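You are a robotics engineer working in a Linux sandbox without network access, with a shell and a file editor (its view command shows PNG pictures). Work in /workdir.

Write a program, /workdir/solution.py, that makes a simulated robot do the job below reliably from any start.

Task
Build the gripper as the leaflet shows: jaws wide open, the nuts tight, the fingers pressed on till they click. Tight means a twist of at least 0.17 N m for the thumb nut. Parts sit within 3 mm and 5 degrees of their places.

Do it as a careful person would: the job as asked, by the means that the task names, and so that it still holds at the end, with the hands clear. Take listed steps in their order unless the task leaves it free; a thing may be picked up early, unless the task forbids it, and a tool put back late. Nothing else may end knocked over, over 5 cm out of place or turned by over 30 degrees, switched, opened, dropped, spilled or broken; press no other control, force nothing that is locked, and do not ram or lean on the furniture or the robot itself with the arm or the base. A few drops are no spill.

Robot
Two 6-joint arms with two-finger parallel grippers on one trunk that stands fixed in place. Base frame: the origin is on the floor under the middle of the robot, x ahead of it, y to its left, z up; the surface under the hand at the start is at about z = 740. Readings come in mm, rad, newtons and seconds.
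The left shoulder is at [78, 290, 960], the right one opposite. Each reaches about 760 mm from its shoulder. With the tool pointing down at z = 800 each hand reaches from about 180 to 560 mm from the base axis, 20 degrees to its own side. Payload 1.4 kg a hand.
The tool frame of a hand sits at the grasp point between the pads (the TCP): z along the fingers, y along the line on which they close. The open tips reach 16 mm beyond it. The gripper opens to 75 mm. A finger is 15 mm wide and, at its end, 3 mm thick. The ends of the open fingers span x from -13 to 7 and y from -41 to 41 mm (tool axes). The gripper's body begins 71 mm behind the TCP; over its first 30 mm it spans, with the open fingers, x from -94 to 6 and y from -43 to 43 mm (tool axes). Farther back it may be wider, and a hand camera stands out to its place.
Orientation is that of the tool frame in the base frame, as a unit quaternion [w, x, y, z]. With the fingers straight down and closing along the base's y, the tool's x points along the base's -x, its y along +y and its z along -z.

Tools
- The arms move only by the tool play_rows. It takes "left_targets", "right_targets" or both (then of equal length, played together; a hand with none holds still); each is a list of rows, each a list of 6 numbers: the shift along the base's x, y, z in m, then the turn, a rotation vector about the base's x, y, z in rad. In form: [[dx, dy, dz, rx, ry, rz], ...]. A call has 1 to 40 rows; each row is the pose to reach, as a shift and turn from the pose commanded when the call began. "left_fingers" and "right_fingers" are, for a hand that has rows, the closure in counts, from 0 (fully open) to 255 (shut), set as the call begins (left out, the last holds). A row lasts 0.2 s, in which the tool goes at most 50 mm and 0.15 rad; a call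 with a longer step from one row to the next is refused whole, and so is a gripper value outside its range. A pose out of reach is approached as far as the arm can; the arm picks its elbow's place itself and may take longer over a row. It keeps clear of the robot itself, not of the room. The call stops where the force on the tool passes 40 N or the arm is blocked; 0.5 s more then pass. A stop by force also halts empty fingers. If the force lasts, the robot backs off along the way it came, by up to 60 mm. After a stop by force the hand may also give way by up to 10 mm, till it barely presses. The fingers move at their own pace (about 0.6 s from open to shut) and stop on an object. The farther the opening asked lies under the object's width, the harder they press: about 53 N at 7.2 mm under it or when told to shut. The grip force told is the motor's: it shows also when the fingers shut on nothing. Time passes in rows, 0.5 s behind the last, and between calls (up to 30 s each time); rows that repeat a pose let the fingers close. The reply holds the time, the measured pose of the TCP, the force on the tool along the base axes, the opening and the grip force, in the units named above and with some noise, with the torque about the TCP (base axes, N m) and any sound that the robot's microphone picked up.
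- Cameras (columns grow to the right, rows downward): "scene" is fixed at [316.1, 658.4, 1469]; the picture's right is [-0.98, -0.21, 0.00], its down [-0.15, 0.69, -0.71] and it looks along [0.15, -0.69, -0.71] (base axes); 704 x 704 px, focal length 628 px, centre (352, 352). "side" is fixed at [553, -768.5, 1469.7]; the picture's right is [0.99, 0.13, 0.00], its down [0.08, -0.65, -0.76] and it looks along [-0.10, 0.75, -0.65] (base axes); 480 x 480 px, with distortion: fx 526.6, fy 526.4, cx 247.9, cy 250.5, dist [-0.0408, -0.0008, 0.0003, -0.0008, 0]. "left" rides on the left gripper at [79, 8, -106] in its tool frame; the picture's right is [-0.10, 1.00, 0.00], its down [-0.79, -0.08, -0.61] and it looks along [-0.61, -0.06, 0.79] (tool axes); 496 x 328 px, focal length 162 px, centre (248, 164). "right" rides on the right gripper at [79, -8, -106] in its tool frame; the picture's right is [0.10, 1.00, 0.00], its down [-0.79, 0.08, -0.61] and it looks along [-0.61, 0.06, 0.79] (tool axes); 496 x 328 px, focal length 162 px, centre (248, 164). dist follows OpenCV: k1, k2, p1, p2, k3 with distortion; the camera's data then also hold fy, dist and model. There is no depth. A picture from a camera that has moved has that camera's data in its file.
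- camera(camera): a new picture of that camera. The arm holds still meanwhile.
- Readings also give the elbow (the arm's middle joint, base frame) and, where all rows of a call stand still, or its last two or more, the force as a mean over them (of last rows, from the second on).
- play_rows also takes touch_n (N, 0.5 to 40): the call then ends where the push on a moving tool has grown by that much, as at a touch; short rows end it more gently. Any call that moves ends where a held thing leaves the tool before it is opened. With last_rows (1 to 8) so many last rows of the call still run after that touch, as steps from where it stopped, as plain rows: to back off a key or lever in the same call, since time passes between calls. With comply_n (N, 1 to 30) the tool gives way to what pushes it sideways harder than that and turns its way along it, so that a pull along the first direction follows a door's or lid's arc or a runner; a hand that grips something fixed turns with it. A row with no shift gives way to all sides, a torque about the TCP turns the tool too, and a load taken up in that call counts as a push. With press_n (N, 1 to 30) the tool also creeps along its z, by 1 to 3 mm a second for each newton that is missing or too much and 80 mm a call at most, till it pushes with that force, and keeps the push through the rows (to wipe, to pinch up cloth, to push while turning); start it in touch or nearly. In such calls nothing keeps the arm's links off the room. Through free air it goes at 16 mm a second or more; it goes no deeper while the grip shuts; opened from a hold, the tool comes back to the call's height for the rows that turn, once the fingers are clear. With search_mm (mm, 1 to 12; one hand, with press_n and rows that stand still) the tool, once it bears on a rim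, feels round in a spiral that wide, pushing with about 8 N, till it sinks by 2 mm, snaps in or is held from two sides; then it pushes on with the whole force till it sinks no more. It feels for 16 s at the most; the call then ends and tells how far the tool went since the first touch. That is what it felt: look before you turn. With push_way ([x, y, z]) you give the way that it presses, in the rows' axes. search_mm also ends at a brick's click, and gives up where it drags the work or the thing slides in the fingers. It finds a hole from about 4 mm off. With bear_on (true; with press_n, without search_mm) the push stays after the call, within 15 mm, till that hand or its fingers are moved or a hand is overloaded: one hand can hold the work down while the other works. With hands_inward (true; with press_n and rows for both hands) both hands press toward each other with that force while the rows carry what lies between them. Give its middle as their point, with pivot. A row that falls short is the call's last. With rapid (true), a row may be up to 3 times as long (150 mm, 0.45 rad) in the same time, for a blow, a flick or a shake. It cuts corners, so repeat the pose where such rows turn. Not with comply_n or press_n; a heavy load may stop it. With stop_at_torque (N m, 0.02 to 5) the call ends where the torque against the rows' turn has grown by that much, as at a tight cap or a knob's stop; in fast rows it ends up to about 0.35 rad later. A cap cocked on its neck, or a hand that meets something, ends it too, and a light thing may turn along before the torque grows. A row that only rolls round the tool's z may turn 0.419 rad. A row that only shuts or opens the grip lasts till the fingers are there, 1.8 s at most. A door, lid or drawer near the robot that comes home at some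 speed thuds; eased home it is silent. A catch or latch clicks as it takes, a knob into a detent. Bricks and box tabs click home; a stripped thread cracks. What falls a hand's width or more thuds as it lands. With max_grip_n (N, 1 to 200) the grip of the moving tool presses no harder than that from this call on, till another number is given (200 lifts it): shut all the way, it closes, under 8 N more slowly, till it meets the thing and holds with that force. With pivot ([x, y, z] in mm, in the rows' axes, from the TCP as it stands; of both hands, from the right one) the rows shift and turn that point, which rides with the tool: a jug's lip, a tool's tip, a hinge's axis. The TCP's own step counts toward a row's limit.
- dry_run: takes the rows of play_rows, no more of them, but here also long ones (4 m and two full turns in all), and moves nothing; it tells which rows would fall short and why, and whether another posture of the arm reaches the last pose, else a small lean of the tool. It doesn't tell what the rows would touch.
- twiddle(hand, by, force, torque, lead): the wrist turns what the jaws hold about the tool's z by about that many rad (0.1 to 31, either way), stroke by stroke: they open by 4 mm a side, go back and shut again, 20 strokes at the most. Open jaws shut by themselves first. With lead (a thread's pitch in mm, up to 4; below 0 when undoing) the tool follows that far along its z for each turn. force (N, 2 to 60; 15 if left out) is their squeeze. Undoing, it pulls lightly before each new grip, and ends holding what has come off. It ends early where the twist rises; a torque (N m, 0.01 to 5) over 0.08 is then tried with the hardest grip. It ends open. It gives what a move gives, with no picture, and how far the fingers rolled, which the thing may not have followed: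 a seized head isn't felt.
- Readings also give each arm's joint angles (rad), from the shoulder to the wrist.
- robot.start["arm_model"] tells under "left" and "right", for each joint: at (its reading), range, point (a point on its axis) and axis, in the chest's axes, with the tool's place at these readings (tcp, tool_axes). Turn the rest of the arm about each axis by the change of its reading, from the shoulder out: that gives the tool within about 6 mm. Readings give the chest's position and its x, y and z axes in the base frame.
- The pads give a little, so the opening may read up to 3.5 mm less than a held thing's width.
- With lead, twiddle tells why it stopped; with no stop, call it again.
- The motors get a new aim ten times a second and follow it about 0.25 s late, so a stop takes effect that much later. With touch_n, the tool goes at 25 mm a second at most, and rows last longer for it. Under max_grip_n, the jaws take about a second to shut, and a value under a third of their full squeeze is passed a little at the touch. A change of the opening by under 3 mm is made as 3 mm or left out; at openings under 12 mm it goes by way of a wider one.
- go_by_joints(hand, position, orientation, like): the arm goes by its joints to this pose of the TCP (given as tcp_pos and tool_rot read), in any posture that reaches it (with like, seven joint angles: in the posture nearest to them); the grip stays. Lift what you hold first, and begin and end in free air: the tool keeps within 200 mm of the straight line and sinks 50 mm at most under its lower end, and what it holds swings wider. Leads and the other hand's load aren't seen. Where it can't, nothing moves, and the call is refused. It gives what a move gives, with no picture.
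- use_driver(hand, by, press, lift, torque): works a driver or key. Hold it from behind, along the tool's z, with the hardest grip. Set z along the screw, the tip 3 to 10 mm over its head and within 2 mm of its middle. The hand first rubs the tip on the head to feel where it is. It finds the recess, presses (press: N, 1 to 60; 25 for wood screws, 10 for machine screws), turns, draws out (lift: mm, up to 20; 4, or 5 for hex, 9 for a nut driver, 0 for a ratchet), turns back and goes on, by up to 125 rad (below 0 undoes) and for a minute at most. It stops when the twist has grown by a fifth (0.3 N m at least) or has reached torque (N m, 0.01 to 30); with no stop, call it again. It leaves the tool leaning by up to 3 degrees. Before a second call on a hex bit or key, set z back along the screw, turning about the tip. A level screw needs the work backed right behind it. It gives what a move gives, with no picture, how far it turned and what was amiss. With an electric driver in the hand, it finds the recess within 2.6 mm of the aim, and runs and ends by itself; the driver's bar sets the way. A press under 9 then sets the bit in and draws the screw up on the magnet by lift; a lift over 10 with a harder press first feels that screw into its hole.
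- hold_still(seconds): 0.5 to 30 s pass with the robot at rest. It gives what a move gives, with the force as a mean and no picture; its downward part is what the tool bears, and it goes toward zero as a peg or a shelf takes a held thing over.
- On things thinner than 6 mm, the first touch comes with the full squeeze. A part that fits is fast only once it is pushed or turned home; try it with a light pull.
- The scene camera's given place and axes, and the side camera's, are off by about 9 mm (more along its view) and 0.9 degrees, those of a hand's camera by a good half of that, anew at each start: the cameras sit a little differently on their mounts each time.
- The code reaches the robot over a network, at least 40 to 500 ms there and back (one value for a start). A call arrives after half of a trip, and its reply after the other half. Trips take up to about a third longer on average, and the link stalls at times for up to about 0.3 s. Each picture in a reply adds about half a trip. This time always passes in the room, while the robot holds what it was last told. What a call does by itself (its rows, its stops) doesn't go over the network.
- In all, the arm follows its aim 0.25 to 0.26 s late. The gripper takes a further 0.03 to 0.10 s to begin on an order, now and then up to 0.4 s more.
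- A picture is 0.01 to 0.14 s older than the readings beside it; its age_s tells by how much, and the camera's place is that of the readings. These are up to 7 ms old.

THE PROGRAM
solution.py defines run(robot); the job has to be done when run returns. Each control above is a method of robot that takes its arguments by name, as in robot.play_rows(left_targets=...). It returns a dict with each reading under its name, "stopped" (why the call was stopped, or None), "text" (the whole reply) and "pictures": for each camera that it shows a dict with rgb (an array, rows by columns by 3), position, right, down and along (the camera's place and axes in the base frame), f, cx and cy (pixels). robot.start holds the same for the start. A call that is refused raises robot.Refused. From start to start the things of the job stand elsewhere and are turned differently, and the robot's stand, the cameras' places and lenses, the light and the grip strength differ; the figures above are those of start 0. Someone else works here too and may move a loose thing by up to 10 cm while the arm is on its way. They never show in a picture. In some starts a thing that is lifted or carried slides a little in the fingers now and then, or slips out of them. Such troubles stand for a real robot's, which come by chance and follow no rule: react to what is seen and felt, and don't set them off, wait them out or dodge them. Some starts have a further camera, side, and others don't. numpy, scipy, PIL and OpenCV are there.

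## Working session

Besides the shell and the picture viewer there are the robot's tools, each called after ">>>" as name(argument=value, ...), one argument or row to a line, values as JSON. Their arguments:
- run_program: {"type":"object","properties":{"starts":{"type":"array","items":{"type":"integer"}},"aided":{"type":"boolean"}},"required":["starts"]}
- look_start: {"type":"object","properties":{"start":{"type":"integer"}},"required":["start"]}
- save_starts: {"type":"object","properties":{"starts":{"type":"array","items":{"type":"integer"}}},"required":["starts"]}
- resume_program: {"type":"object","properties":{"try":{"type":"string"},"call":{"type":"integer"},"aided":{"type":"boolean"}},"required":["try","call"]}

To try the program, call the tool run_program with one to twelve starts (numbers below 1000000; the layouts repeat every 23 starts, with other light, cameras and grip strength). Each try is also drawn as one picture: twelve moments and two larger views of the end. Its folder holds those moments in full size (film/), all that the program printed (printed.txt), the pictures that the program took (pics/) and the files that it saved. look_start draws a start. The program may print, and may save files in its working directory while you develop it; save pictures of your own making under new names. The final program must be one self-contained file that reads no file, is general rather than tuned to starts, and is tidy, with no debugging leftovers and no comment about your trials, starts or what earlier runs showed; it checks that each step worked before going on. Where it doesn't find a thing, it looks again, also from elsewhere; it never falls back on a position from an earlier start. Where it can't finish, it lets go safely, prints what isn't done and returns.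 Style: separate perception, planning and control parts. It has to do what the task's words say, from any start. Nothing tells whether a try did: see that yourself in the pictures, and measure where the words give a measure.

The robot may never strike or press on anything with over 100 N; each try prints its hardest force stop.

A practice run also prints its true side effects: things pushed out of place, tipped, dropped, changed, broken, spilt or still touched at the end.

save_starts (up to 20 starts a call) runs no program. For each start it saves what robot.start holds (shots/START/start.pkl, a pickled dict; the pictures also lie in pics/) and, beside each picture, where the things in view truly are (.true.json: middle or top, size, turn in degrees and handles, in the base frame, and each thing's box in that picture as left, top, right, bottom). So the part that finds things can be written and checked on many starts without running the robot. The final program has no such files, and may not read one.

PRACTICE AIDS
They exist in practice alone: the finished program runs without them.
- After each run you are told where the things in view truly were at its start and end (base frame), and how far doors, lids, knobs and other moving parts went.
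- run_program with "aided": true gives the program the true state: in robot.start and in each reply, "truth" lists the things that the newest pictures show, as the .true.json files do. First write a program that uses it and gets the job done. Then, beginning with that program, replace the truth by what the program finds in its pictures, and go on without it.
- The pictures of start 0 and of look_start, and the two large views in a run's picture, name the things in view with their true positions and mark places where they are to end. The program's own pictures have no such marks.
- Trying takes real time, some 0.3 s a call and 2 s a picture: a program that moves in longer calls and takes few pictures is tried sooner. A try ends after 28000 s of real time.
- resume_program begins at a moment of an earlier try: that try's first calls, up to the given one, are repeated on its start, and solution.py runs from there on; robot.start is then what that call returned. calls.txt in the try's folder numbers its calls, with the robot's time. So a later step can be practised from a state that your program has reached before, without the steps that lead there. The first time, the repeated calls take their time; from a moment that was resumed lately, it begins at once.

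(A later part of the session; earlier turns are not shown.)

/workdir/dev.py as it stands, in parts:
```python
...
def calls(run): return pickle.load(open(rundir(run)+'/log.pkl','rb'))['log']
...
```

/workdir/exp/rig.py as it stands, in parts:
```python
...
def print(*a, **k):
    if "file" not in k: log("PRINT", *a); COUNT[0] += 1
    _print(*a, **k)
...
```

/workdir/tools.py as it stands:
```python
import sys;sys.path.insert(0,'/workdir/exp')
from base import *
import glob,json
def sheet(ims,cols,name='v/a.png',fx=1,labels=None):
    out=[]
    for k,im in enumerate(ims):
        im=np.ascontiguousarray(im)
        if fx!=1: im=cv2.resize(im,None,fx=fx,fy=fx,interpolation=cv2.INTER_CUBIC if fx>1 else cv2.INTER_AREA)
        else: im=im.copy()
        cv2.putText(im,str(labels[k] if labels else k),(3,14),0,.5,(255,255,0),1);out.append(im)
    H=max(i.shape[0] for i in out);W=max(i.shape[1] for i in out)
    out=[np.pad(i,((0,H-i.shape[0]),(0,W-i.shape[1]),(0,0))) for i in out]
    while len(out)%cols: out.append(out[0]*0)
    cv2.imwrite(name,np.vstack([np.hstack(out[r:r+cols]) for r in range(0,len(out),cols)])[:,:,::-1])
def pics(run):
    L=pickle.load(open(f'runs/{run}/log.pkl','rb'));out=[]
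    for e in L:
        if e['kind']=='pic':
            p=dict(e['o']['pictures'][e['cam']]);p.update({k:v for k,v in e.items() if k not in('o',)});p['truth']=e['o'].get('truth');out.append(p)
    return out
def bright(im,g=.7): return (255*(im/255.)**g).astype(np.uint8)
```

>>> run_program(
  starts=[46,47,48,50,51,52,54,55,58,59,60,67],
  aided=true,
)

```text
start 46: the program ran to its end; ended at 2575 s after 1058 calls; force stops 0; side effects: gr nut1 on the floor; picture: runs/021_start46/film.png
truly, at the start (base frame, mm): gripper palm middle [571.0, 61.0, 760.0], turned -100.0 degrees; pinion middle [695.0, 80.0, 746.0], turned -32.0 degrees; toothed rack middle [572.0, 192.0, 757.0], turned -7.0 degrees; finger pad middle [493.0, 344.0, 753.0], turned -174.0 degrees; keeper strip middle [519.0, -195.0, 752.0], turned -92.0 degrees; toothed rack middle [553.0, 259.0, 757.0], turned 165.0 degrees; finger pad middle [459.0, 96.0, 753.0], turned -89.0 degrees; keeper strip middle [581.0, -197.0, 752.0], turned -92.0 degrees; guide wheel middle [365.0, 49.0, 746.0], turned 28.0 degrees; guide wheel middle [583.0, -338.0, 746.0], turned 160.0 degrees; guide wheel middle [608.0, -66.0, 746.0], turned -124.0 degrees; guide wheel middle [459.0, -168.0, 746.0], turned -89.0 degrees; gripper finger middle [374.0, 286.0, 750.0], turned 80.0 degrees; gripper finger middle [537.0, -90.0, 750.0], turned -82.0 degrees; thumb nut middle [464.0, -107.0, 747.0], turned -32.0 degrees; thumb nut middle [666.0, -122.0, 747.0], turned 166.0 degrees
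truly, at the end (base frame, mm): gripper palm middle [327.0, -26.0, 760.0], turned 165.0 degrees; pinion middle [327.0, -26.0, 758.0], turned -45.0 degrees; toothed rack middle [312.0, -48.0, 769.0], turned -15.0 degrees; finger pad middle [392.0, 169.0, 753.0], turned 160.0 degrees; keeper strip middle [315.0, -71.0, 768.0], turned 165.0 degrees; toothed rack middle [342.0, -5.0, 769.0], turned 165.0 degrees; finger pad middle [362.0, 125.0, 753.0], turned -120.0 degrees; keeper strip middle [339.0, 19.0, 768.0], turned 165.0 degrees; guide wheel middle [313.0, 26.0, 758.0], turned -2.0 degrees; guide wheel middle [365.0, 12.0, 758.0], turned 175.0 degrees; guide wheel middle [341.0, -78.0, 758.0], turned -127.0 degrees; guide wheel middle [289.0, -64.0, 758.0], turned -85.0 degrees; gripper finger middle [374.0, 286.0, 750.0], turned 80.0 degrees; gripper finger middle [436.0, -294.0, 750.0], turned -61.0 degrees; thumb nut middle [289.0, -64.0, 778.0], turned 54.0 degrees; thumb nut middle [-318.0, -1186.0, 12.0], turned 143.0 degrees
Trouble with the keeper: the hand did not get where it was sent
Trouble with the nut: the nut slipped out
Not done: nut, finger, pad

start 47: the program ran to its end; ended at 1846 s after 762 calls; force stops 0; side effects: none; picture: runs/021_start47/film.png
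truly, at the start (base frame, mm): gripper palm middle [328.0, 199.0, 760.0], turned -80.0 degrees; pinion middle [554.0, 101.0, 746.0], turned -174.0 degrees; toothed rack middle [657.0, 385.0, 757.0], turned 74.0 degrees; finger pad middle [510.0, 180.0, 753.0], turned 87.0 degrees; keeper strip middle [582.0, -226.0, 752.0], turned -98.0 degrees; toothed rack middle [608.0, 199.0, 757.0], turned -178.0 degrees; finger pad middle [443.0, 238.0, 753.0], turned -17.0 degrees; keeper strip middle [643.0, -235.0, 752.0], turned -98.0 degrees; guide wheel middle [404.0, -89.0, 746.0], turned 31.0 degrees; guide wheel middle [473.0, -107.0, 746.0], turned -99.0 degrees; guide wheel middle [478.0, -414.0, 746.0], turned 93.0 degrees; guide wheel middle [335.0, -276.0, 746.0], turned 154.0 degrees; gripper finger middle [378.0, -169.0, 750.0], turned 67.0 degrees; gripper finger middle [555.0, -106.0, 750.0], turned -6.0 degrees; thumb nut middle [571.0, 40.0, 747.0], turned 12.0 degrees; thumb nut middle [459.0, 58.0, 747.0], turned 167.0 degrees
truly, at the end (base frame, mm): gripper palm middle [347.0, -2.0, 760.0], turned -155.0 degrees; pinion middle [347.0, -2.0, 758.0], turned 118.0 degrees; toothed rack middle [350.0, -28.0, 770.0], turned 25.0 degrees; finger pad middle [297.0, -26.0, 824.0], turned 26.0 degrees; keeper strip middle [367.0, -44.0, 768.0], turned -154.0 degrees; toothed rack middle [345.0, 24.0, 770.0], turned -155.0 degrees; finger pad middle [397.0, 22.0, 824.0], turned 25.0 degrees; keeper strip middle [327.0, 39.0, 768.0], turned -154.0 degrees; guide wheel middle [351.0, 52.0, 758.0], turned 36.0 degrees; guide wheel middle [392.0, -33.0, 758.0], turned -99.0 degrees; gripper finger middle [392.0, 33.0, 803.0], turned -155.0 degrees; gripper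 finger middle [303.0, -37.0, 803.0], turned 26.0 degrees; thumb nut middle [351.0, 52.0, 778.0], turned 77.0 degrees; thumb nut middle [303.0, 28.0, 778.0], turned -146.0 degrees; thumb nut middle [391.0, -32.0, 778.0], turned -88.0 degrees; thumb nut middle [343.0, -56.0, 778.0], turned -8.0 degrees
Trouble with the keeper: the hand did not get where it was sent
The gripper is built.

start 48: the program ran to its end; ended at 2003 s after 719 calls; force stops 0; side effects: none; picture: runs/021_start48/film.png
truly, at the start (base frame, mm): gripper palm middle [531.0, 73.0, 760.0], turned -88.0 degrees; pinion middle [363.0, 137.0, 746.0], turned 63.0 degrees; toothed rack middle [637.0, 361.0, 757.0], turned -130.0 degrees; finger pad middle [434.0, 206.0, 753.0], turned 135.0 degrees; keeper strip middle [614.0, -184.0, 752.0], turned -100.0 degrees; toothed rack middle [298.0, 30.0, 757.0], turned -29.0 degrees; finger pad middle [655.0, 97.0, 753.0], turned 5.0 degrees; keeper strip middle [675.0, -195.0, 752.0], turned -100.0 degrees; guide wheel middle [534.0, -164.0, 746.0], turned 7.0 degrees; guide wheel middle [418.0, 127.0, 746.0], turned 12.0 degrees; guide wheel middle [284.0, -111.0, 746.0], turned -61.0 degrees; guide wheel middle [251.0, -315.0, 746.0], turned 74.0 degrees; gripper finger middle [476.0, 309.0, 750.0], turned 144.0 degrees; gripper finger middle [582.0, 243.0, 750.0], turned 86.0 degrees; thumb nut middle [492.0, 206.0, 747.0], turned 13.0 degrees; thumb nut middle [645.0, 43.0, 747.0], turned 14.0 degrees
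truly, at the end (base frame, mm): gripper palm middle [351.0, -8.0, 760.0], turned 179.0 degrees; pinion middle [351.0, -8.0, 758.0], turned 89.0 degrees; toothed rack middle [360.0, 16.0, 770.0], turned 179.0 degrees; finger pad middle [296.0, -7.0, 824.0], turned 179.0 degrees; keeper strip middle [351.0, 38.0, 768.0], turned 179.0 degrees; toothed rack middle [342.0, -33.0, 770.0], turned -1.0 degrees; finger pad middle [405.0, -9.0, 824.0], turned -1.0 degrees; keeper strip middle [350.0, -54.0, 768.0], turned -1.0 degrees; guide wheel middle [377.0, -56.0, 758.0], turned 6.0 degrees; guide wheel middle [325.0, 39.0, 758.0], turned -32.0 degrees; guide wheel middle [323.0, -54.0, 758.0], turned 102.0 degrees; gripper finger middle [296.0, -20.0, 803.0], turned -1.0 degrees; gripper finger middle [405.0, 3.0, 803.0], turned 179.0 degrees; thumb nut middle [325.0, 39.0, 778.0], turned 50.0 degrees; thumb nut middle [378.0, 38.0, 778.0], turned 35.0 degrees; thumb nut middle [323.0, -54.0, 778.0], turned 23.0 degrees
Trouble with the wheel: the jaws did not shut on the wheel as they should
The gripper is built.

start 50: the program ran to its end; ended at 2425 s after 790 calls; force stops 0; side effects: none; picture: runs/021_start50/film.png
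truly, at the start (base frame, mm): gripper palm middle [503.0, 34.0, 760.0], turned 7.0 degrees; pinion middle [408.0, -321.0, 746.0], turned 151.0 degrees; toothed rack middle [496.0, 528.0, 757.0], turned -168.0 degrees; finger pad middle [621.0, 294.0, 753.0], turned 85.0 degrees; keeper strip middle [564.0, -131.0, 752.0], turned -92.0 degrees; toothed rack middle [316.0, 369.0, 757.0], turned 101.0 degrees; finger pad middle [452.0, 226.0, 753.0], turned -16.0 degrees; keeper strip middle [626.0, -133.0, 752.0], turned -92.0 degrees; guide wheel middle [394.0, -78.0, 746.0], turned 3.0 degrees; guide wheel middle [429.0, -131.0, 746.0], turned -64.0 degrees; guide wheel middle [439.0, -180.0, 746.0], turned -13.0 degrees; guide wheel middle [483.0, -176.0, 746.0], turned 95.0 degrees; gripper finger middle [530.0, 264.0, 750.0], turned 4.0 degrees; gripper finger middle [656.0, 117.0, 750.0], turned 25.0 degrees; thumb nut middle [501.0, -260.0, 747.0], turned 50.0 degrees; thumb nut middle [667.0, 206.0, 747.0], turned -127.0 degrees
truly, at the end (base frame, mm): gripper palm middle [313.0, -8.0, 760.0], turned 12.0 degrees; pinion middle [312.0, -8.0, 758.0], turned -169.0 degrees; toothed rack middle [309.0, -34.0, 769.0], turned 13.0 degrees; finger pad middle [621.0, 294.0, 753.0], turned 85.0 degrees; keeper strip middle [323.0, -53.0, 768.0], turned 12.0 degrees; toothed rack middle [317.0, 18.0, 770.0], turned -167.0 degrees; finger pad middle [367.0, 4.0, 823.0], turned 12.0 degrees; keeper strip middle [302.0, 36.0, 768.0], turned -168.0 degrees; guide wheel middle [329.0, 43.0, 758.0], turned 2.0 degrees; guide wheel middle [276.0, 31.0, 758.0], turned -40.0 degrees; guide wheel middle [296.0, -60.0, 758.0], turned 16.0 degrees; guide wheel middle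 [349.0, -48.0, 758.0], turned 91.0 degrees; gripper finger middle [261.0, -33.0, 803.0], turned 12.0 degrees; gripper finger middle [364.0, 16.0, 803.0], turned -167.0 degrees; thumb nut middle [276.0, 31.0, 778.0], turned 172.0 degrees; thumb nut middle [329.0, 43.0, 778.0], turned -72.0 degrees
Trouble with the nut: the nut has slid in the jaws
Trouble with the jaws: the finger on the palm cannot be gripped
Trouble with the jaws: the finger on the palm cannot be gripped
Trouble with the jaws: the finger on the palm cannot be gripped
Trouble with the jaws: the finger on the palm cannot be gripped
Not done: jaws, pad

start 51: the program ran to its end; ended at 1800 s after 748 calls; force stops 0; side effects: none; picture: runs/021_start51/film.png
truly, at the start (base frame, mm): gripper palm middle [387.0, -75.0, 760.0], turned -133.0 degrees; pinion middle [540.0, 114.0, 746.0], turned 20.0 degrees; toothed rack middle [330.0, 106.0, 757.0], turned 2.0 degrees; finger pad middle [266.0, 179.0, 753.0], turned 36.0 degrees; keeper strip middle [469.0, -320.0, 752.0], turned -105.0 degrees; toothed rack middle [423.0, 177.0, 757.0], turned -162.0 degrees; finger pad middle [454.0, 235.0, 753.0], turned -70.0 degrees; keeper strip middle [529.0, -336.0, 752.0], turned -105.0 degrees; guide wheel middle [599.0, 25.0, 746.0], turned 102.0 degrees; guide wheel middle [318.0, -351.0, 746.0], turned -163.0 degrees; guide wheel middle [740.0, -298.0, 746.0], turned -103.0 degrees; guide wheel middle [395.0, -411.0, 746.0], turned -89.0 degrees; gripper finger middle [536.0, 198.0, 750.0], turned -130.0 degrees; gripper finger middle [615.0, 178.0, 750.0], turned -127.0 degrees; thumb nut middle [616.0, -145.0, 747.0], turned 86.0 degrees; thumb nut middle [589.0,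 -489.0, 747.0], turned -23.0 degrees
truly, at the end (base frame, mm): gripper palm middle [347.0, -8.0, 760.0], turned 178.0 degrees; pinion middle [347.0, -9.0, 758.0], turned -61.0 degrees; toothed rack middle [337.0, -33.0, 770.0], turned -2.0 degrees; finger pad middle [292.0, -7.0, 824.0], turned -2.0 degrees; keeper strip middle [345.0, -55.0, 768.0], turned 178.0 degrees; toothed rack middle [357.0, 16.0, 770.0], turned 178.0 degrees; finger pad middle [402.0, -10.0, 824.0], turned 176.0 degrees; keeper strip middle [349.0, 37.0, 768.0], turned 178.0 degrees; guide wheel middle [375.0, 37.0, 758.0], turned 98.0 degrees; guide wheel middle [318.0, -54.0, 758.0], turned -118.0 degrees; guide wheel middle [372.0, -56.0, 758.0], turned 9.0 degrees; guide wheel middle [321.0, 39.0, 758.0], turned -38.0 degrees; gripper finger middle [291.0, -19.0, 803.0], turned -2.0 degrees; gripper finger middle [403.0, 2.0, 803.0], turned 178.0 degrees; thumb nut middle [372.0, -56.0, 778.0], turned -175.0 degrees; thumb nut middle [318.0, -54.0, 778.0], turned 106.0 degrees
Trouble with the nut: the hand did not get where it was sent
Trouble with the finger: the hand did not get where it was sent
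The gripper is built.

start 52: the program ran to its end; ended at 2120 s after 768 calls; force stops 0; side effects: none; picture: runs/021_start52/film.png
truly, at the start (base frame, mm): gripper palm middle [515.0, -50.0, 760.0], turned -90.0 degrees; pinion middle [615.0, 16.0, 746.0], turned -168.0 degrees; toothed rack middle [384.0, 93.0, 757.0], turned -86.0 degrees; finger pad middle [673.0, 26.0, 753.0], turned 126.0 degrees; keeper strip middle [534.0, -291.0, 752.0], turned -97.0 degrees; toothed rack middle [578.0, 179.0, 757.0], turned 144.0 degrees; finger pad middle [415.0, 266.0, 753.0], turned -7.0 degrees; keeper strip middle [596.0, -299.0, 752.0], turned -97.0 degrees; guide wheel middle [386.0, -281.0, 746.0], turned 40.0 degrees; guide wheel middle [421.0, -32.0, 746.0], turned -145.0 degrees; guide wheel middle [468.0, -247.0, 746.0], turned -164.0 degrees; guide wheel middle [293.0, -356.0, 746.0], turned -41.0 degrees; gripper finger middle [553.0, -184.0, 750.0], turned -47.0 degrees; gripper finger middle [578.0, 280.0, 750.0], turned -151.0 degrees; thumb nut middle [294.0, -62.0, 747.0], turned 0.0 degrees; thumb nut middle [378.0, -180.0, 747.0], turned 39.0 degrees
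truly, at the end (base frame, mm): gripper palm middle [354.0, 26.0, 760.0], turned -28.0 degrees; pinion middle [354.0, 26.0, 758.0], turned -149.0 degrees; toothed rack middle [335.0, 8.0, 770.0], turned -28.0 degrees; finger pad middle [402.0, -1.0, 824.0], turned 151.0 degrees; keeper strip middle [331.0, -16.0, 768.0], turned 152.0 degrees; toothed rack middle [373.0, 43.0, 770.0], turned 151.0 degrees; finger pad middle [306.0, 52.0, 824.0], turned -28.0 degrees; keeper strip middle [375.0, 66.0, 768.0], turned 152.0 degrees; guide wheel middle [400.0, 54.0, 758.0], turned 25.0 degrees; guide wheel middle [352.0, 80.0, 758.0], turned 173.0 degrees; guide wheel middle [355.0, -28.0, 758.0], turned 165.0 degrees; guide wheel middle [308.0, -2.0, 758.0], turned -10.0 degrees; gripper finger middle [300.0, 41.0, 803.0], turned -28.0 degrees; gripper finger middle [408.0, 10.0, 803.0], turned 151.0 degrees; thumb nut middle [356.0, -28.0, 778.0], turned 69.0 degrees; thumb nut middle [308.0, -2.0, 778.0], turned 151.0 degrees
Trouble with the keeper: the jaws did not get around the keeper
Trouble with the pad: the hand did not get where it was sent
The gripper is built.

start 54: the program ran to its end; ended at 2743 s after 937 calls; force stops 0; side effects: gr nut0 is still touched; picture: runs/021_start54/film.png
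truly, at the start (base frame, mm): gripper palm middle [530.0, -5.0, 760.0], turned -83.0 degrees; pinion middle [349.0, -88.0, 746.0], turned -144.0 degrees; toothed rack middle [331.0, 152.0, 757.0], turned 175.0 degrees; finger pad middle [590.0, 194.0, 753.0], turned -17.0 degrees; keeper strip middle [533.0, -244.0, 752.0], turned -98.0 degrees; toothed rack middle [490.0, 215.0, 757.0], turned 47.0 degrees; finger pad middle [671.0, 10.0, 753.0], turned 109.0 degrees; keeper strip middle [594.0, -253.0, 752.0], turned -98.0 degrees; guide wheel middle [675.0, -46.0, 746.0], turned 166.0 degrees; guide wheel middle [340.0, 51.0, 746.0], turned 139.0 degrees; guide wheel middle [539.0, -148.0, 746.0], turned 58.0 degrees; guide wheel middle [564.0, -492.0, 746.0], turned 0.0 degrees; gripper finger middle [538.0, 355.0, 750.0], turned 144.0 degrees; gripper finger middle [659.0, 81.0, 750.0], turned -44.0 degrees; thumb nut middle [429.0, -21.0, 747.0], turned -10.0 degrees; thumb nut middle [677.0, -190.0, 747.0], turned -114.0 degrees
truly, at the end (base frame, mm): gripper palm middle [332.0, -1.0, 760.0], turned -91.0 degrees; pinion middle [333.0, 0.0, 758.0], turned -90.0 degrees; toothed rack middle [356.0, -10.0, 769.0], turned 89.0 degrees; finger pad middle [590.0, 194.0, 753.0], turned -17.0 degrees; keeper strip middle [286.0, 0.0, 768.0], turned -91.0 degrees; toothed rack middle [308.0, 9.0, 769.0], turned -91.0 degrees; finger pad middle [671.0, 10.0, 753.0], turned 109.0 degrees; keeper strip middle [379.0, -2.0, 768.0], turned 89.0 degrees; guide wheel middle [379.0, 26.0, 758.0], turned -165.0 degrees; guide wheel middle [286.0, 27.0, 758.0], turned 123.0 degrees; guide wheel middle [285.0, -27.0, 758.0], turned -168.0 degrees; guide wheel middle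 [378.0, -28.0, 758.0], turned -167.0 degrees; gripper finger middle [538.0, 355.0, 750.0], turned 144.0 degrees; gripper finger middle [659.0, 81.0, 750.0], turned -44.0 degrees; thumb nut middle [285.0, 24.0, 796.0], turned 132.0 degrees; thumb nut middle [379.0, 26.0, 778.0], turned -61.0 degrees
Trouble with the nut: the nut slipped out
Trouble with the nut: the nut did not enter
Trouble with the nut: a pose was out of reach
Trouble with the nut: a pose was out of reach
Trouble with the nut: the jaws did not shut on the nut
Trouble with the nut: the jaws did not shut on the nut
Trouble with the nut: the jaws did not shut on the nut as they should
Trouble with the nut: the nut did not enter
Trouble with the nut: a pose was out of reach
Trouble with the nut: a pose was out of reach
END RuntimeError: dev limit

start 55: the program ran to its end; ended at 2121 s after 894 calls; force stops 0; side effects: gr pad0 is still touched; picture: runs/021_start55/film.png
truly, at the start (base frame, mm): gripper palm middle [620.0, 15.0, 760.0], turned 179.0 degrees; pinion middle [436.0, -58.0, 746.0], turned 106.0 degrees; toothed rack middle [334.0, 125.0, 757.0], turned 117.0 degrees; finger pad middle [557.0, 213.0, 753.0], turned -140.0 degrees; keeper strip middle [530.0, -202.0, 752.0], turned -91.0 degrees; toothed rack middle [255.0, 258.0, 757.0], turned -175.0 degrees; finger pad middle [675.0, 164.0, 753.0], turned -94.0 degrees; keeper strip middle [592.0, -203.0, 752.0], turned -91.0 degrees; guide wheel middle [466.0, -390.0, 746.0], turned 112.0 degrees; guide wheel middle [590.0, -109.0, 746.0], turned -47.0 degrees; guide wheel middle [278.0, -250.0, 746.0], turned -104.0 degrees; guide wheel middle [455.0, -233.0, 746.0], turned 71.0 degrees; gripper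 finger middle [362.0, -13.0, 750.0], turned 150.0 degrees; gripper finger middle [442.0, 268.0, 750.0], turned -110.0 degrees; thumb nut middle [629.0, 194.0, 747.0], turned 157.0 degrees; thumb nut middle [783.0, -262.0, 747.0], turned -8.0 degrees
truly, at the end (base frame, mm): gripper palm middle [340.0, -133.0, 760.0], turned 90.0 degrees; pinion middle [340.0, -132.0, 758.0], turned 152.0 degrees; toothed rack middle [365.0, -141.0, 769.0], turned 90.0 degrees; finger pad middle [342.0, -79.0, 865.0], turned -43.0 degrees; keeper strip middle [293.0, -133.0, 768.0], turned -90.0 degrees; toothed rack middle [315.0, -123.0, 769.0], turned -90.0 degrees; finger pad middle [675.0, 164.0, 753.0], turned -94.0 degrees; keeper strip middle [385.0, -132.0, 768.0], turned 90.0 degrees; guide wheel middle [293.0, -106.0, 758.0], turned -144.0 degrees; guide wheel middle [386.0, -105.0, 758.0], turned -4.0 degrees; guide wheel middle [293.0, -160.0, 758.0], turned -57.0 degrees; guide wheel middle [387.0, -159.0, 758.0], turned 115.0 degrees; gripper finger middle [352.0, -187.0, 803.0], turned 90.0 degrees; gripper finger middle [327.0, -77.0, 803.0], turned -90.0 degrees; thumb nut middle [293.0, -106.0, 778.0], turned 177.0 degrees; thumb nut middle [386.0, -159.0, 778.0], turned 103.0 degrees
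Trouble with the finger: the finger did not enter
Trouble with the finger: the spot is not free
Trouble with the finger: the finger is not at its place
Trouble with the pad: the pad is not at its place
Trouble with the pad: the jaws did not shut on the pad as they should
Trouble with the pad: the jaws did not shut on the pad as they should
Trouble with the pad: the jaws did not shut on the pad as they should
Trouble with the pad: the jaws did not shut on the pad as they should
Trouble with the pad: the jaws did not shut on the pad as they should
Trouble with the pad: the pad has slid in the jaws
END RuntimeError: dev limit

start 58: the program ran to its end; ended at 2051 s after 738 calls; force stops 0; side effects: none; picture: runs/021_start58/film.png
truly, at the start (base frame, mm): gripper palm middle [405.0, 88.0, 760.0], turned 177.0 degrees; pinion middle [569.0, -194.0, 746.0], turned 132.0 degrees; toothed rack middle [554.0, 446.0, 757.0], turned -35.0 degrees; finger pad middle [625.0, 315.0, 753.0], turned 141.0 degrees; keeper strip middle [569.0, -94.0, 752.0], turned -89.0 degrees; toothed rack middle [294.0, 358.0, 757.0], turned -179.0 degrees; finger pad middle [442.0, 211.0, 753.0], turned -113.0 degrees; keeper strip middle [631.0, -94.0, 752.0], turned -89.0 degrees; guide wheel middle [524.0, -252.0, 746.0], turned -8.0 degrees; guide wheel middle [410.0, -297.0, 746.0], turned -92.0 degrees; guide wheel middle [417.0, -111.0, 746.0], turned -130.0 degrees; guide wheel middle [411.0, -40.0, 746.0], turned -94.0 degrees; gripper finger middle [560.0, 149.0, 750.0], turned -141.0 degrees; gripper finger middle [416.0, 318.0, 750.0], turned 21.0 degrees; thumb nut middle [387.0, 227.0, 747.0], turned -129.0 degrees; thumb nut middle [785.0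, -130.0, 747.0], turned -60.0 degrees
truly, at the end (base frame, mm): gripper palm middle [338.0, 31.0, 760.0], turned -138.0 degrees; pinion middle [338.0, 31.0, 758.0], turned 71.0 degrees; toothed rack middle [347.0, 7.0, 770.0], turned 42.0 degrees; finger pad middle [378.0, 68.0, 824.0], turned 43.0 degrees; keeper strip middle [369.0, -3.0, 768.0], turned 42.0 degrees; toothed rack middle [328.0, 55.0, 770.0], turned -138.0 degrees; finger pad middle [297.0, -5.0, 824.0], turned -138.0 degrees; keeper strip middle [307.0, 65.0, 768.0], turned -138.0 degrees; guide wheel middle [327.0, 84.0, 758.0], turned 49.0 degrees; guide wheel middle [349.0, -22.0, 758.0], turned -53.0 degrees; guide wheel middle [287.0, 48.0, 758.0], turned -104.0 degrees; guide wheel middle [389.0, 14.0, 758.0], turned -113.0 degrees; gripper finger middle [370.0, 77.0, 803.0], turned -137.0 degrees; gripper finger middle [305.0, -14.0, 803.0], turned 42.0 degrees; thumb nut middle [287.0, 48.0, 778.0], turned -90.0 degrees; thumb nut middle [327.0, 84.0, 778.0], turned -139.0 degrees
Trouble with the pad: the hand did not get where it was sent
The gripper is built.

start 59: the program ran to its end; ended at 2320 s after 936 calls; force stops 0; side effects: none; picture: runs/021_start59/film.png
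truly, at the start (base frame, mm): gripper palm middle [515.0, 50.0, 760.0], turned -90.0 degrees; pinion middle [628.0, -9.0, 746.0], turned 58.0 degrees; toothed rack middle [293.0, 136.0, 757.0], turned -12.0 degrees; finger pad middle [407.0, 377.0, 753.0], turned 110.0 degrees; keeper strip middle [539.0, -208.0, 752.0], turned -79.0 degrees; toothed rack middle [379.0, 36.0, 757.0], turned -126.0 degrees; finger pad middle [615.0, 156.0, 753.0], turned -56.0 degrees; keeper strip middle [599.0, -196.0, 752.0], turned -79.0 degrees; guide wheel middle [336.0, -51.0, 746.0], turned 42.0 degrees; guide wheel middle [476.0, -247.0, 746.0], turned 114.0 degrees; guide wheel middle [544.0, -106.0, 746.0], turned -4.0 degrees; guide wheel middle [766.0, -183.0, 746.0], turned 176.0 degrees; gripper finger middle [528.0, 291.0, 750.0], turned 59.0 degrees; gripper finger middle [536.0, 196.0, 750.0], turned 70.0 degrees; thumb nut middle [390.0, -147.0, 747.0], turned -54.0 degrees; thumb nut middle [614.0, -293.0, 747.0], turned 180.0 degrees
truly, at the end (base frame, mm): gripper palm middle [343.0, 1.0, 760.0], turned 89.0 degrees; pinion middle [343.0, 1.0, 758.0], turned -1.0 degrees; toothed rack middle [319.0, 11.0, 770.0], turned -92.0 degrees; finger pad middle [344.0, 56.0, 824.0], turned 89.0 degrees; keeper strip middle [297.0, 2.0, 768.0], turned 89.0 degrees; toothed rack middle [368.0, -9.0, 770.0], turned 89.0 degrees; finger pad middle [342.0, -55.0, 823.0], turned 90.0 degrees; keeper strip middle [389.0, 0.0, 768.0], turned 89.0 degrees; guide wheel middle [296.0, -25.0, 758.0], turned 167.0 degrees; guide wheel middle [390.0, -27.0, 758.0], turned 126.0 degrees; guide wheel middle [391.0, 27.0, 758.0], turned 156.0 degrees; gripper finger middle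 [333.0, 56.0, 803.0], turned -92.0 degrees; gripper finger middle [355.0, -55.0, 803.0], turned 89.0 degrees; thumb nut middle [296.0, -25.0, 778.0], turned 30.0 degrees; thumb nut middle [390.0, 27.0, 778.0], turned -68.0 degrees; thumb nut middle [298.0, 29.0, 778.0], turned 131.0 degrees
Trouble with the pinion: the hand did not get where it was sent
Trouble with the pinion: the hand did not get where it was sent
Trouble with the pad: the pad did not enter
Trouble with the pad: the pad is not at its place
Trouble with the pad: the pad did not enter
The gripper is built.

start 60: the program ran to its end; ended at 1786 s after 580 calls; force stops 0; side effects: none; picture: runs/021_start60/film.png
truly, at the start (base frame, mm): gripper palm middle [506.0, 95.0, 760.0], turned -96.0 degrees; pinion middle [561.0, -87.0, 746.0], turned -129.0 degrees; toothed rack middle [689.0, 71.0, 757.0], turned -87.0 degrees; finger pad middle [495.0, 369.0, 753.0], turned 146.0 degrees; keeper strip middle [601.0, -193.0, 752.0], turned -87.0 degrees; toothed rack middle [341.0, 168.0, 757.0], turned 108.0 degrees; finger pad middle [402.0, 243.0, 753.0], turned 100.0 degrees; keeper strip middle [663.0, -190.0, 752.0], turned -87.0 degrees; guide wheel middle [519.0, -253.0, 746.0], turned -17.0 degrees; guide wheel middle [357.0, -125.0, 746.0], turned -167.0 degrees; guide wheel middle [474.0, -74.0, 746.0], turned 80.0 degrees; guide wheel middle [492.0, -204.0, 746.0], turned -51.0 degrees; gripper finger middle [508.0, 265.0, 750.0], turned 174.0 degrees; gripper finger middle [392.0, 372.0, 750.0], turned -160.0 degrees; thumb nut middle [563.0, -31.0, 747.0], turned -42.0 degrees; thumb nut middle [326.0, 43.0, 747.0], turned -7.0 degrees
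truly, at the end (base frame, mm): gripper palm middle [351.0, 0.0, 760.0], turned -90.0 degrees; pinion middle [351.0, 0.0, 758.0], turned 29.0 degrees; toothed rack middle [327.0, 9.0, 769.0], turned -90.0 degrees; finger pad middle [495.0, 369.0, 753.0], turned 146.0 degrees; keeper strip middle [304.0, 0.0, 768.0], turned 90.0 degrees; toothed rack middle [375.0, -10.0, 769.0], turned 90.0 degrees; finger pad middle [402.0, 243.0, 753.0], turned 100.0 degrees; keeper strip middle [663.0, -190.0, 752.0], turned -87.0 degrees; guide wheel middle [305.0, 27.0, 758.0], turned 66.0 degrees; guide wheel middle [304.0, -27.0, 758.0], turned -143.0 degrees; guide wheel middle [397.0, 27.0, 758.0], turned 140.0 degrees; guide wheel middle [397.0, -27.0, 758.0], turned -15.0 degrees; gripper finger middle [508.0, 265.0, 750.0], turned 174.0 degrees; gripper finger middle [392.0, 372.0, 750.0], turned -160.0 degrees; thumb nut middle [443.0, -208.0, 747.0], turned 150.0 degrees; thumb nut middle [402.0, 170.0, 747.0], turned 18.0 degrees
Trouble with the rack: the rack slipped out
Trouble with the rack: the rack did not enter
Trouble with the keeper: the nut slipped out
Not done: keeper, nut, finger, pad

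start 67: the program ran to its end; ended at 2197 s after 832 calls; force stops 0; side effects: none; picture: runs/021_start67/film.png
truly, at the start (base frame, mm): gripper palm middle [556.0, -81.0, 760.0], turned 123.0 degrees; pinion middle [695.0, -66.0, 746.0], turned 13.0 degrees; toothed rack middle [596.0, 190.0, 757.0], turned -15.0 degrees; finger pad middle [456.0, 233.0, 753.0], turned 179.0 degrees; keeper strip middle [541.0, -315.0, 752.0], turned -85.0 degrees; toothed rack middle [463.0, 115.0, 757.0], turned 64.0 degrees; finger pad middle [528.0, 93.0, 753.0], turned -98.0 degrees; keeper strip middle [603.0, -310.0, 752.0], turned -85.0 degrees; guide wheel middle [425.0, -34.0, 746.0], turned -148.0 degrees; guide wheel middle [367.0, -350.0, 746.0], turned -172.0 degrees; guide wheel middle [291.0, -257.0, 746.0], turned -159.0 degrees; guide wheel middle [349.0, -217.0, 746.0], turned 130.0 degrees; gripper finger middle [676.0, 85.0, 750.0], turned -9.0 degrees; gripper finger middle [341.0, 263.0, 750.0], turned -142.0 degrees; thumb nut middle [671.0, -432.0, 747.0], turned 142.0 degrees; thumb nut middle [481.0, -291.0, 747.0], turned -96.0 degrees
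truly, at the end (base frame, mm): gripper palm middle [334.0, 14.0, 760.0], turned -86.0 degrees; pinion middle [334.0, 14.0, 758.0], turned -56.0 degrees; toothed rack middle [309.0, 22.0, 770.0], turned -87.0 degrees; finger pad middle [331.0, 69.0, 824.0], turned 94.0 degrees; keeper strip middle [288.0, 11.0, 768.0], turned 94.0 degrees; toothed rack middle [359.0, 6.0, 770.0], turned 95.0 degrees; finger pad middle [339.0, -41.0, 824.0], turned 94.0 degrees; keeper strip middle [380.0, 17.0, 768.0], turned -86.0 degrees; guide wheel middle [379.0, 44.0, 758.0], turned -74.0 degrees; guide wheel middle [286.0, 38.0, 758.0], turned -64.0 degrees; guide wheel middle [290.0, -16.0, 758.0], turned -95.0 degrees; guide wheel middle [383.0, -10.0, 758.0], turned 173.0 degrees; gripper finger middle [319.0, 68.0, 803.0], turned -86.0 degrees; gripper finger middle [351.0, -40.0, 803.0], turned 94.0 degrees; thumb nut middle [379.0, 44.0, 778.0], turned -88.0 degrees; thumb nut middle [286.0, 38.0, 778.0], turned 35.0 degrees
Trouble with the nut: the nut did not enter
Trouble with the finger: the hand did not get where it was sent
Trouble with the finger: the hand did not get where it was sent
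Trouble with the finger: the hand did not get where it was sent
Trouble with the finger: the hand did not get where it was sent
Trouble with the finger: the hand did not get where it was sent
Trouble with the finger: the hand did not get where it was sent
Trouble with the finger: the hand did not get where it was sent
Trouble with the pad: the hand did not get where it was sent
The gripper is built.
```

```bash
cd /workdir; for s in 46 50 54 55 60; do echo "start $s"; grep "PRINT" runs/021_start$s/full.txt | cut -c1-90 | head -4; done; grep -B22 -A3 "PRINT.*nut slipped" runs/021_start46/full.txt | sed -E 's/ +/ /g' | cut -c1-150
```

```text
start 46
 514 PRINT Trouble with the keeper: the hand did not get where it was sent
1312 PRINT Trouble with the nut: the nut slipped out
2575 PRINT Not done: nut, finger, pad
start 50
 749 PRINT Trouble with the nut: the nut has slid in the jaws
2398 PRINT Trouble with the jaws: the finger on the palm cannot be gripped
2403 PRINT Trouble with the jaws: the finger on the palm cannot be gripped
2406 PRINT Trouble with the jaws: the finger on the palm cannot be gripped
start 54
1030 PRINT Trouble with the nut: the nut slipped out
1100 PRINT Trouble with the nut: the nut did not enter
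1944 PRINT Trouble with the nut: a pose was out of reach
2015 PRINT Trouble with the nut: a pose was out of reach
start 55
1588 PRINT Trouble with the finger: the finger did not enter
1595 PRINT Trouble with the finger: the spot is not free
1661 PRINT Trouble with the finger: the finger is not at its place
1933 PRINT Trouble with the pad: the pad is not at its place
start 60
 376 PRINT Trouble with the rack: the rack slipped out
 539 PRINT Trouble with the rack: the rack did not enter
1773 PRINT Trouble with the keeper: the nut slipped out
1786 PRINT Not done: keeper, nut, finger, pad
1262 pic 91 verify
1262 fitted nut 0.98 89 1.0 0.95 [ 0.25 0.11 -0.93 -0.67 -0.14 0. ]
1262 -- checkpoint 493 ['nut'] cpu 68
1262 == nut right 4.67 tilt [35, 35] 24 [ 667.3 -120. 740. ] [ 440. -295. 740.]
1276 hover [ 0.7 1.8 8.4 0. -0.9 0.2]
1276 pic 92 part
1276 part nut 1.0 94 1.0 [ 3.7 -2.3 -0.9 -0.1 -0. 0. ]
1280 landed [ 0.5 -0.46 -0.79] [ 0.53 -0.64 -0.37] [-4.2 -1.1 4.4]
1281 closed 22.8 24
1289 hover [-1.5 -1.1 -2. -0.1 0.7 -0.2]
1289 load 0.86 63 1.0 [ 1.8 0. 0. -0. -0.2 0. ]
1289 pic 93 load
1292 put [-1.2 0.7 -3.3 0. 0.4 0.3] [ 1.2 -0.5 0.8]
1296 -- checkpoint 506 ['nut'] cpu 71
1296 == nut right 0.0 tilt [0, 0] 24 [ 438.8 -294.3 740. ] [344.7 -77.1 770.7]
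1300 hover [ 1.1 0.1 -0. -0.1 -0. 0.1]
1300 pic 94 part
1300 part nut 0.96 89 0.89 [-0.3 -0.5 -1.5 -0. -0. -0. ]
1304 landed [ 0.35 0.82 -0.81] [ 0.12 0.78 -0. ] [-0.5 -0.3 4.8]
1305 closed 22.2 24
1312 STOP 512 play_rows stopped in row 23 (right hand): the held thing left the tool; the commanded pose is now the measured one
1312 TROUBLE 
1312 PRINT Trouble with the nut: the nut slipped out
1312 -- checkpoint 512 ['nut'] cpu 72
1316 call 515 play_rows {'heard': 'thud, thud'}
1316 -- checkpoint 515 ['nut'] cpu 72
```

```bash
cd /workdir && python3 - <<EOF
import dev,numpy as np
np.set_printoptions(precision=1,suppress=True,linewidth=200)
c=dev.calls('021_start46')
for k in c:
    o=k['o']
    if 509<=k['n']<=520:
        h='right'
        print(k['n'],k['name'],o.get('time_s'),o.get(h+'_grip_width'),np.array(o.get(h+'_tcp_pos',0)),len(k['kw'].get('right_targets',[])),o.get('heard'),[ (t['name'],t.get('middle')) for t in o.get('truth',[]) if 'nut' in t['name']])
        if k['n']==512: print(np.array(k['kw']['right_targets'])*[1000,1000,1000,57,57,57])
EOF
```

```text
509 play_rows 1303.7 37.5 [ 434.9 -292.4  754.6] 11 None [('thumb nut', None), ('thumb nut', None)]
510 play_rows 1305.2 22.2 [ 435.2 -293.6  754.7] 3 None [('thumb nut', None), ('thumb nut', None)]
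511 play_rows 1306.5 22.2 [ 437.7 -293.6  806.8] 3 None [('thumb nut', None), ('thumb nut', None)]
512 play_rows 1311.6 0.0 [356.1 -91.2 837.8] 31 None [('thumb nut', None), ('thumb nut', None)]
[[  -5.3   11.2   -1.5   -0.    -0.3    7. ]
 [  -8.5   22.8    0.1    1.    -0.3   12.9]
 [ -11.5   31.6    1.7    1.1   -0.3   18.7]
 [ -14.5   40.3    3.3    1.2   -0.3   24.5]
 [ -17.5   48.9    4.8    1.3   -0.3   30.3]
 [ -20.5   57.5    6.3    1.4   -0.3   36.2]
 [ -23.5   66.1    7.8    1.5   -0.3   42. ]
 [ -26.6   74.7    9.2    1.6   -0.3   47.8]
 [ -29.7   83.3   10.6    1.7   -0.3   53.6]
 [ -32.9   92.    12.     1.9   -0.3   59.5]
 [ -36.2  100.8   13.3    2.    -0.4   65.3]
 [ -39.6  109.6   14.6    2.1   -0.4   71.1]
 [ -43.2  118.6   15.8    2.3   -0.4   76.9]
 [ -46.9  127.6   17.     2.4   -0.5   82.8]
 [ -50.9  136.7   18.2    2.6   -0.6   88.6]
 [ -55.1  146.    19.4    2.7   -0.6   94.4]
 [ -59.6  155.3   20.5    2.9   -0.7  100.2]
 [ -64.5  164.7   21.6    3.    -0.8  106.1]
 [ -69.6  174.1   22.7    3.2   -0.9  111.9]
 [ -75.2  183.6   23.7    3.4   -1.   117.7]
 [ -81.1  193.1   24.7    3.6   -1.1  123.5]
 [ -87.5  202.6   25.7    3.8   -1.3  129.3]
 [ -94.3  212.1   26.7    4.    -1.4  135.2]
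 [-101.6  221.5   27.7    4.2   -1.6  141. ]
 [-101.6  221.5   27.7    4.2   -1.6  141. ]
 [-101.8  215.     8.4    3.     2.1  139.5]
 [-102.   214.9    2.8    2.4    2.4  139.5]
 [-102.2  214.9   -2.9    1.8    2.7  139.4]
 [-102.3  214.8   -8.5    1.2    2.9  139.3]
 [-102.3  214.8   -8.5    1.2    2.9  139.3]
 [-102.3  214.8   -8.5    1.2    2.9  139.3]]
513 play_rows 1313.1 0.0 [357.2 -91.5 837.5] 4 None [('thumb nut', None), ('thumb nut', None)]
514 play_rows 1314.6 9.9 [357.2 -91.4 837.5] 3 None [('thumb nut', None), ('thumb nut', None)]
515 play_rows 1315.9 9.9 [358.9 -90.6 889.7] 3 thud, thud [('thumb nut', None), ('thumb nut', None)]
516 go_by_joints 1316.8 9.9 [357.  -92.  889.6] 0 None [('thumb nut', None), ('thumb nut', None)]
517 play_rows 1321.2 74.7 [366.5 -71.8 839.1] 18 None [('thumb nut', None), ('thumb nut', None)]
518 camera None None 0 0 None [('thumb nut', None), ('thumb nut', None)]
519 play_rows 1326.1 74.7 [ 379.9 -100.   838.3] 16 None [('thumb nut', None), ('thumb nut', None)]
520 camera None None 0 0 None [('thumb nut', None), ('thumb nut', None)]
```

View /workdir/runs/021_start46/film.png

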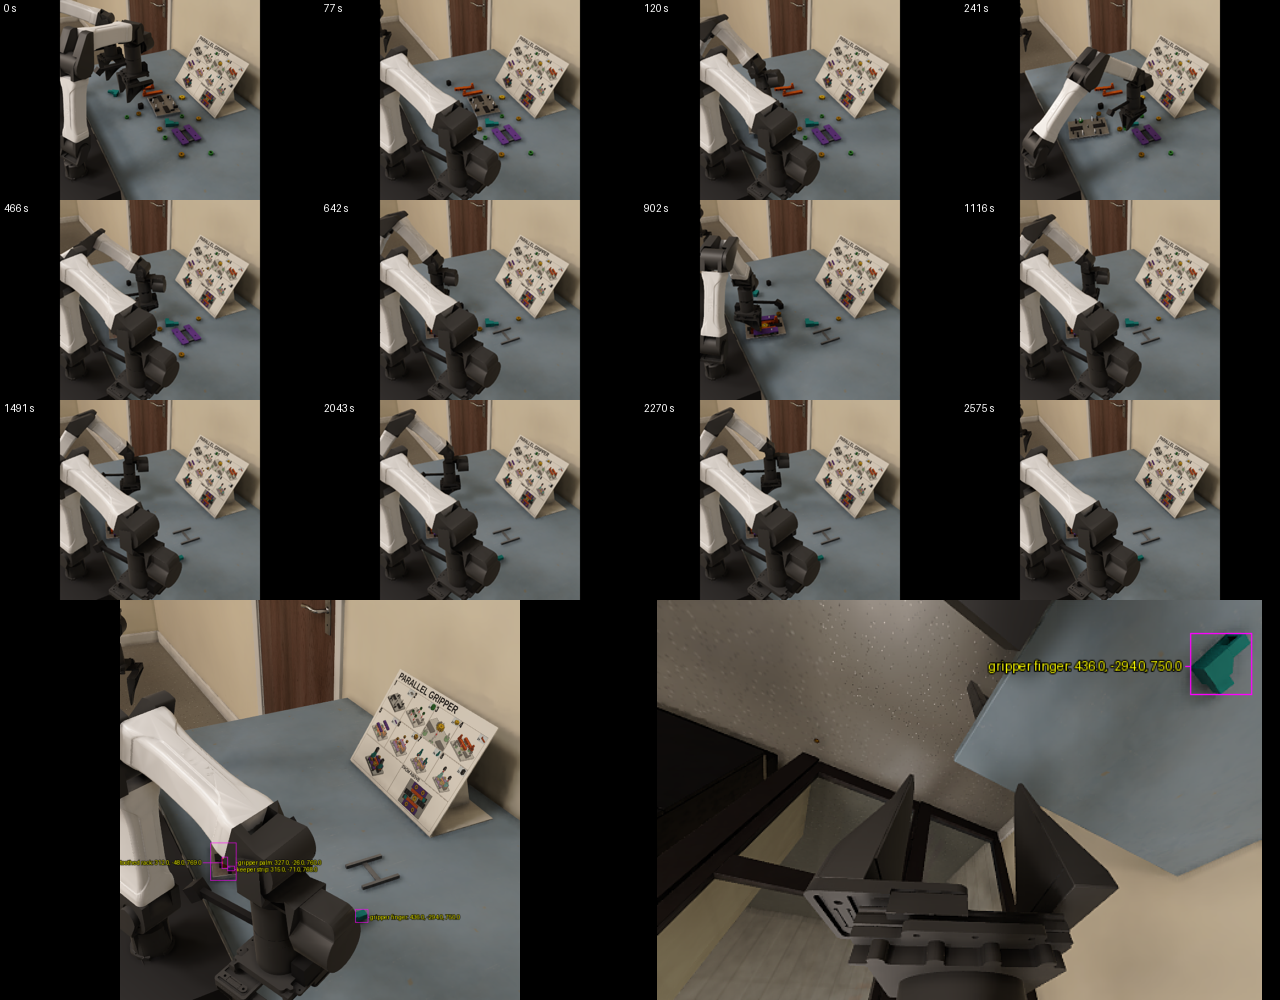

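```bash
cd /workdir && grep "==\|PRINT\|REPLAN\|inventory\|perched" runs/021_start60/full.txt | sed -E 's/np\.float(64|32)//g; s/ +/ /g; s/\[ /[/g; s/ \]/]/g' | cut -c1-130 | head -70
```

```text
 77 inventory {'wheel': 4, 'pinion': 1, 'rack': 2, 'keeper': 2, 'nut': 5, 'finger': 2, 'pad': 2} 0
 77 == nut left 0.0 tilt [0, 0] 24 [322.5 44. 740.] [395. 170. 740.]
 110 == palm left 0.09 tilt [5, 5] 8 [502.1 96.8 740.] [345. 0. 740.]
 204 == wheel right 0.0 tilt [0, 0] 20 [349.9 -124.8 740.] [299.3 -27.5 752.]
 234 == wheel right 0.01 tilt [0, 0] 20 [483.7 -202.2 740.] [391.3 -27.6 752.]
 262 == wheel right 0.03 tilt [0, 0] 20 [509.9 -253.9 740.] [298.7 26.2 752.]
 292 == wheel right 0.05 tilt [0, 0] 20 [464.2 -79. 740.] [391.2 26.4 752.]
 320 == pinion right 0.51 tilt [5, 5] 34 [548.4 -93.6 740.] [345.3 0.5 752.]
 356 == rack left 0.19 tilt [5, 5] 9.6 [333.8 163.4 740.] [369.8 -7.9 752.]
 376 PRINT Trouble with the rack: the rack slipped out
 383 inventory {'wheel': 0, 'pinion': 0, 'rack': 2, 'keeper': 2, 'nut': 5, 'finger': 2, 'pad': 2} 0
 383 == rack left 0.19 tilt [5, 5] 9.6 [345.6 157.1 740.] [369.8 -7.9 752.]
 420 == rack left 6.65 tilt [40, 40] 11.6 [680.7 71.1 740.] [395. -175. 740.]
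 428 REPLAN
 428 == rack left 7.6 tilt [45, 45] 11.6 [688.9 71.6 740.] [395. -175. 740.]
 434 REPLAN
 434 == rack left 4.02 tilt [30, 30] 11.6 [652.4 134.7 740.] [395. -175. 740.]
 468 == rack right 0.04 tilt [0, 0] 9.6 [397.3 -179.2 740.] [321.2 7.6 752.]
 539 PRINT Trouble with the rack: the rack did not enter
 556 == rack right 1.29 tilt [0, 0] 11.6 [394.3 -174.5 740.] [320.7 7.9 752.]
 610 == keeper right 5.65 tilt [15, 15] 31 [584.9 -192.8 749.] [298.9 -0.5 764.7]
 627 REPLAN
 627 == drag keeper right [598.3 -194.3 752.] [-35.3 -6.9 0.]
 675 == keeper right 3.31 tilt [0, 0] 31 [559.1 -200.1 740.] [298.9 -0.5 764.7]
 710 == nut right 1.28 tilt [20, 20] 24 [555.8 -40.9 740.] [395. -175. 740.]
 754 == nut right 0.0 tilt [0, 0] 24 [391.9 -175.6 740.] [395. -175. 740.]
 798 == nut right 0.0 tilt [0, 0] 24 [394.1 -174.9 740.] [395. -175. 740.]
 837 == nut right 0.0 tilt [0, 0] 24 [394.1 -174.3 740.] [395. -175. 740.]
 879 == nut right 0.0 tilt [0, 0] 24 [394. -175.6 740.] [395. -175. 740.]
 920 == nut right 0.0 tilt [0, 0] 24 [393.8 -175.2 740.] [395. -175. 740.]
 958 == nut right 0.0 tilt [0, 0] 24 [393. -175.3 740.] [395. -175. 740.]
 996 == nut right 0.0 tilt [0, 0] 24 [394.6 -175.1 740.] [395. -175. 740.]
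1040 == nut right 0.0 tilt [0, 0] 24 [394.2 -174.9 740.] [395. -175. 740.]
1084 == nut right 0.0 tilt [0, 0] 24 [394.2 -174.6 740.] [395. -175. 740.]
1122 == nut right 0.0 tilt [0, 0] 24 [394. -175.6 740.] [395. -175. 740.]
1161 == nut right 0.0 tilt [0, 0] 24 [394.7 -175. 740.] [395. -175. 740.]
1204 == nut right 0.0 tilt [0, 0] 24 [393.9 -175.2 740.] [395. -175. 740.]
1246 == nut right 0.0 tilt [0, 0] 24 [394. -175.3 740.] [395. -175. 740.]
1283 == nut right 0.0 tilt [0, 0] 24 [393.4 -174.5 740.] [395. -175. 740.]
1323 == nut right 0.0 tilt [0, 0] 24 [394.5 -175.5 740.] [395. -175. 740.]
1363 == nut right 0.0 tilt [0, 0] 24 [394.2 -175.4 740.] [395. -175. 740.]
1400 == nut right 0.0 tilt [0, 0] 24 [394.3 -175. 740.] [395. -175. 740.]
1444 == nut right 0.0 tilt [0, 0] 24 [393.5 -175.6 740.] [395. -175. 740.]
1484 == nut right 0.0 tilt [0, 0] 24 [394.2 -175.9 740.] [395. -175. 740.]
1525 == nut right 0.0 tilt [0, 0] 24 [393.9 -175.1 740.] [395. -175. 740.]
1567 == nut right 0.0 tilt [0, 0] 24 [393.9 -175.4 740.] [395. -175. 740.]
1609 == nut right 0.0 tilt [0, 0] 24 [394.1 -175.4 740.] [395. -175. 740.]
1653 == nut right 0.0 tilt [0, 0] 24 [393.9 -175.2 740.] [395. -175. 740.]
1691 == nut right 0.0 tilt [0, 0] 24 [393.8 -175.2 740.] [395. -175. 740.]
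1738 == nut right 0.0 tilt [0, 0] 24 [394.5 -175. 740.] [395. -175. 740.]
1773 PRINT Trouble with the keeper: the nut slipped out
1786 PRINT Not done: keeper, nut, finger, pad
```

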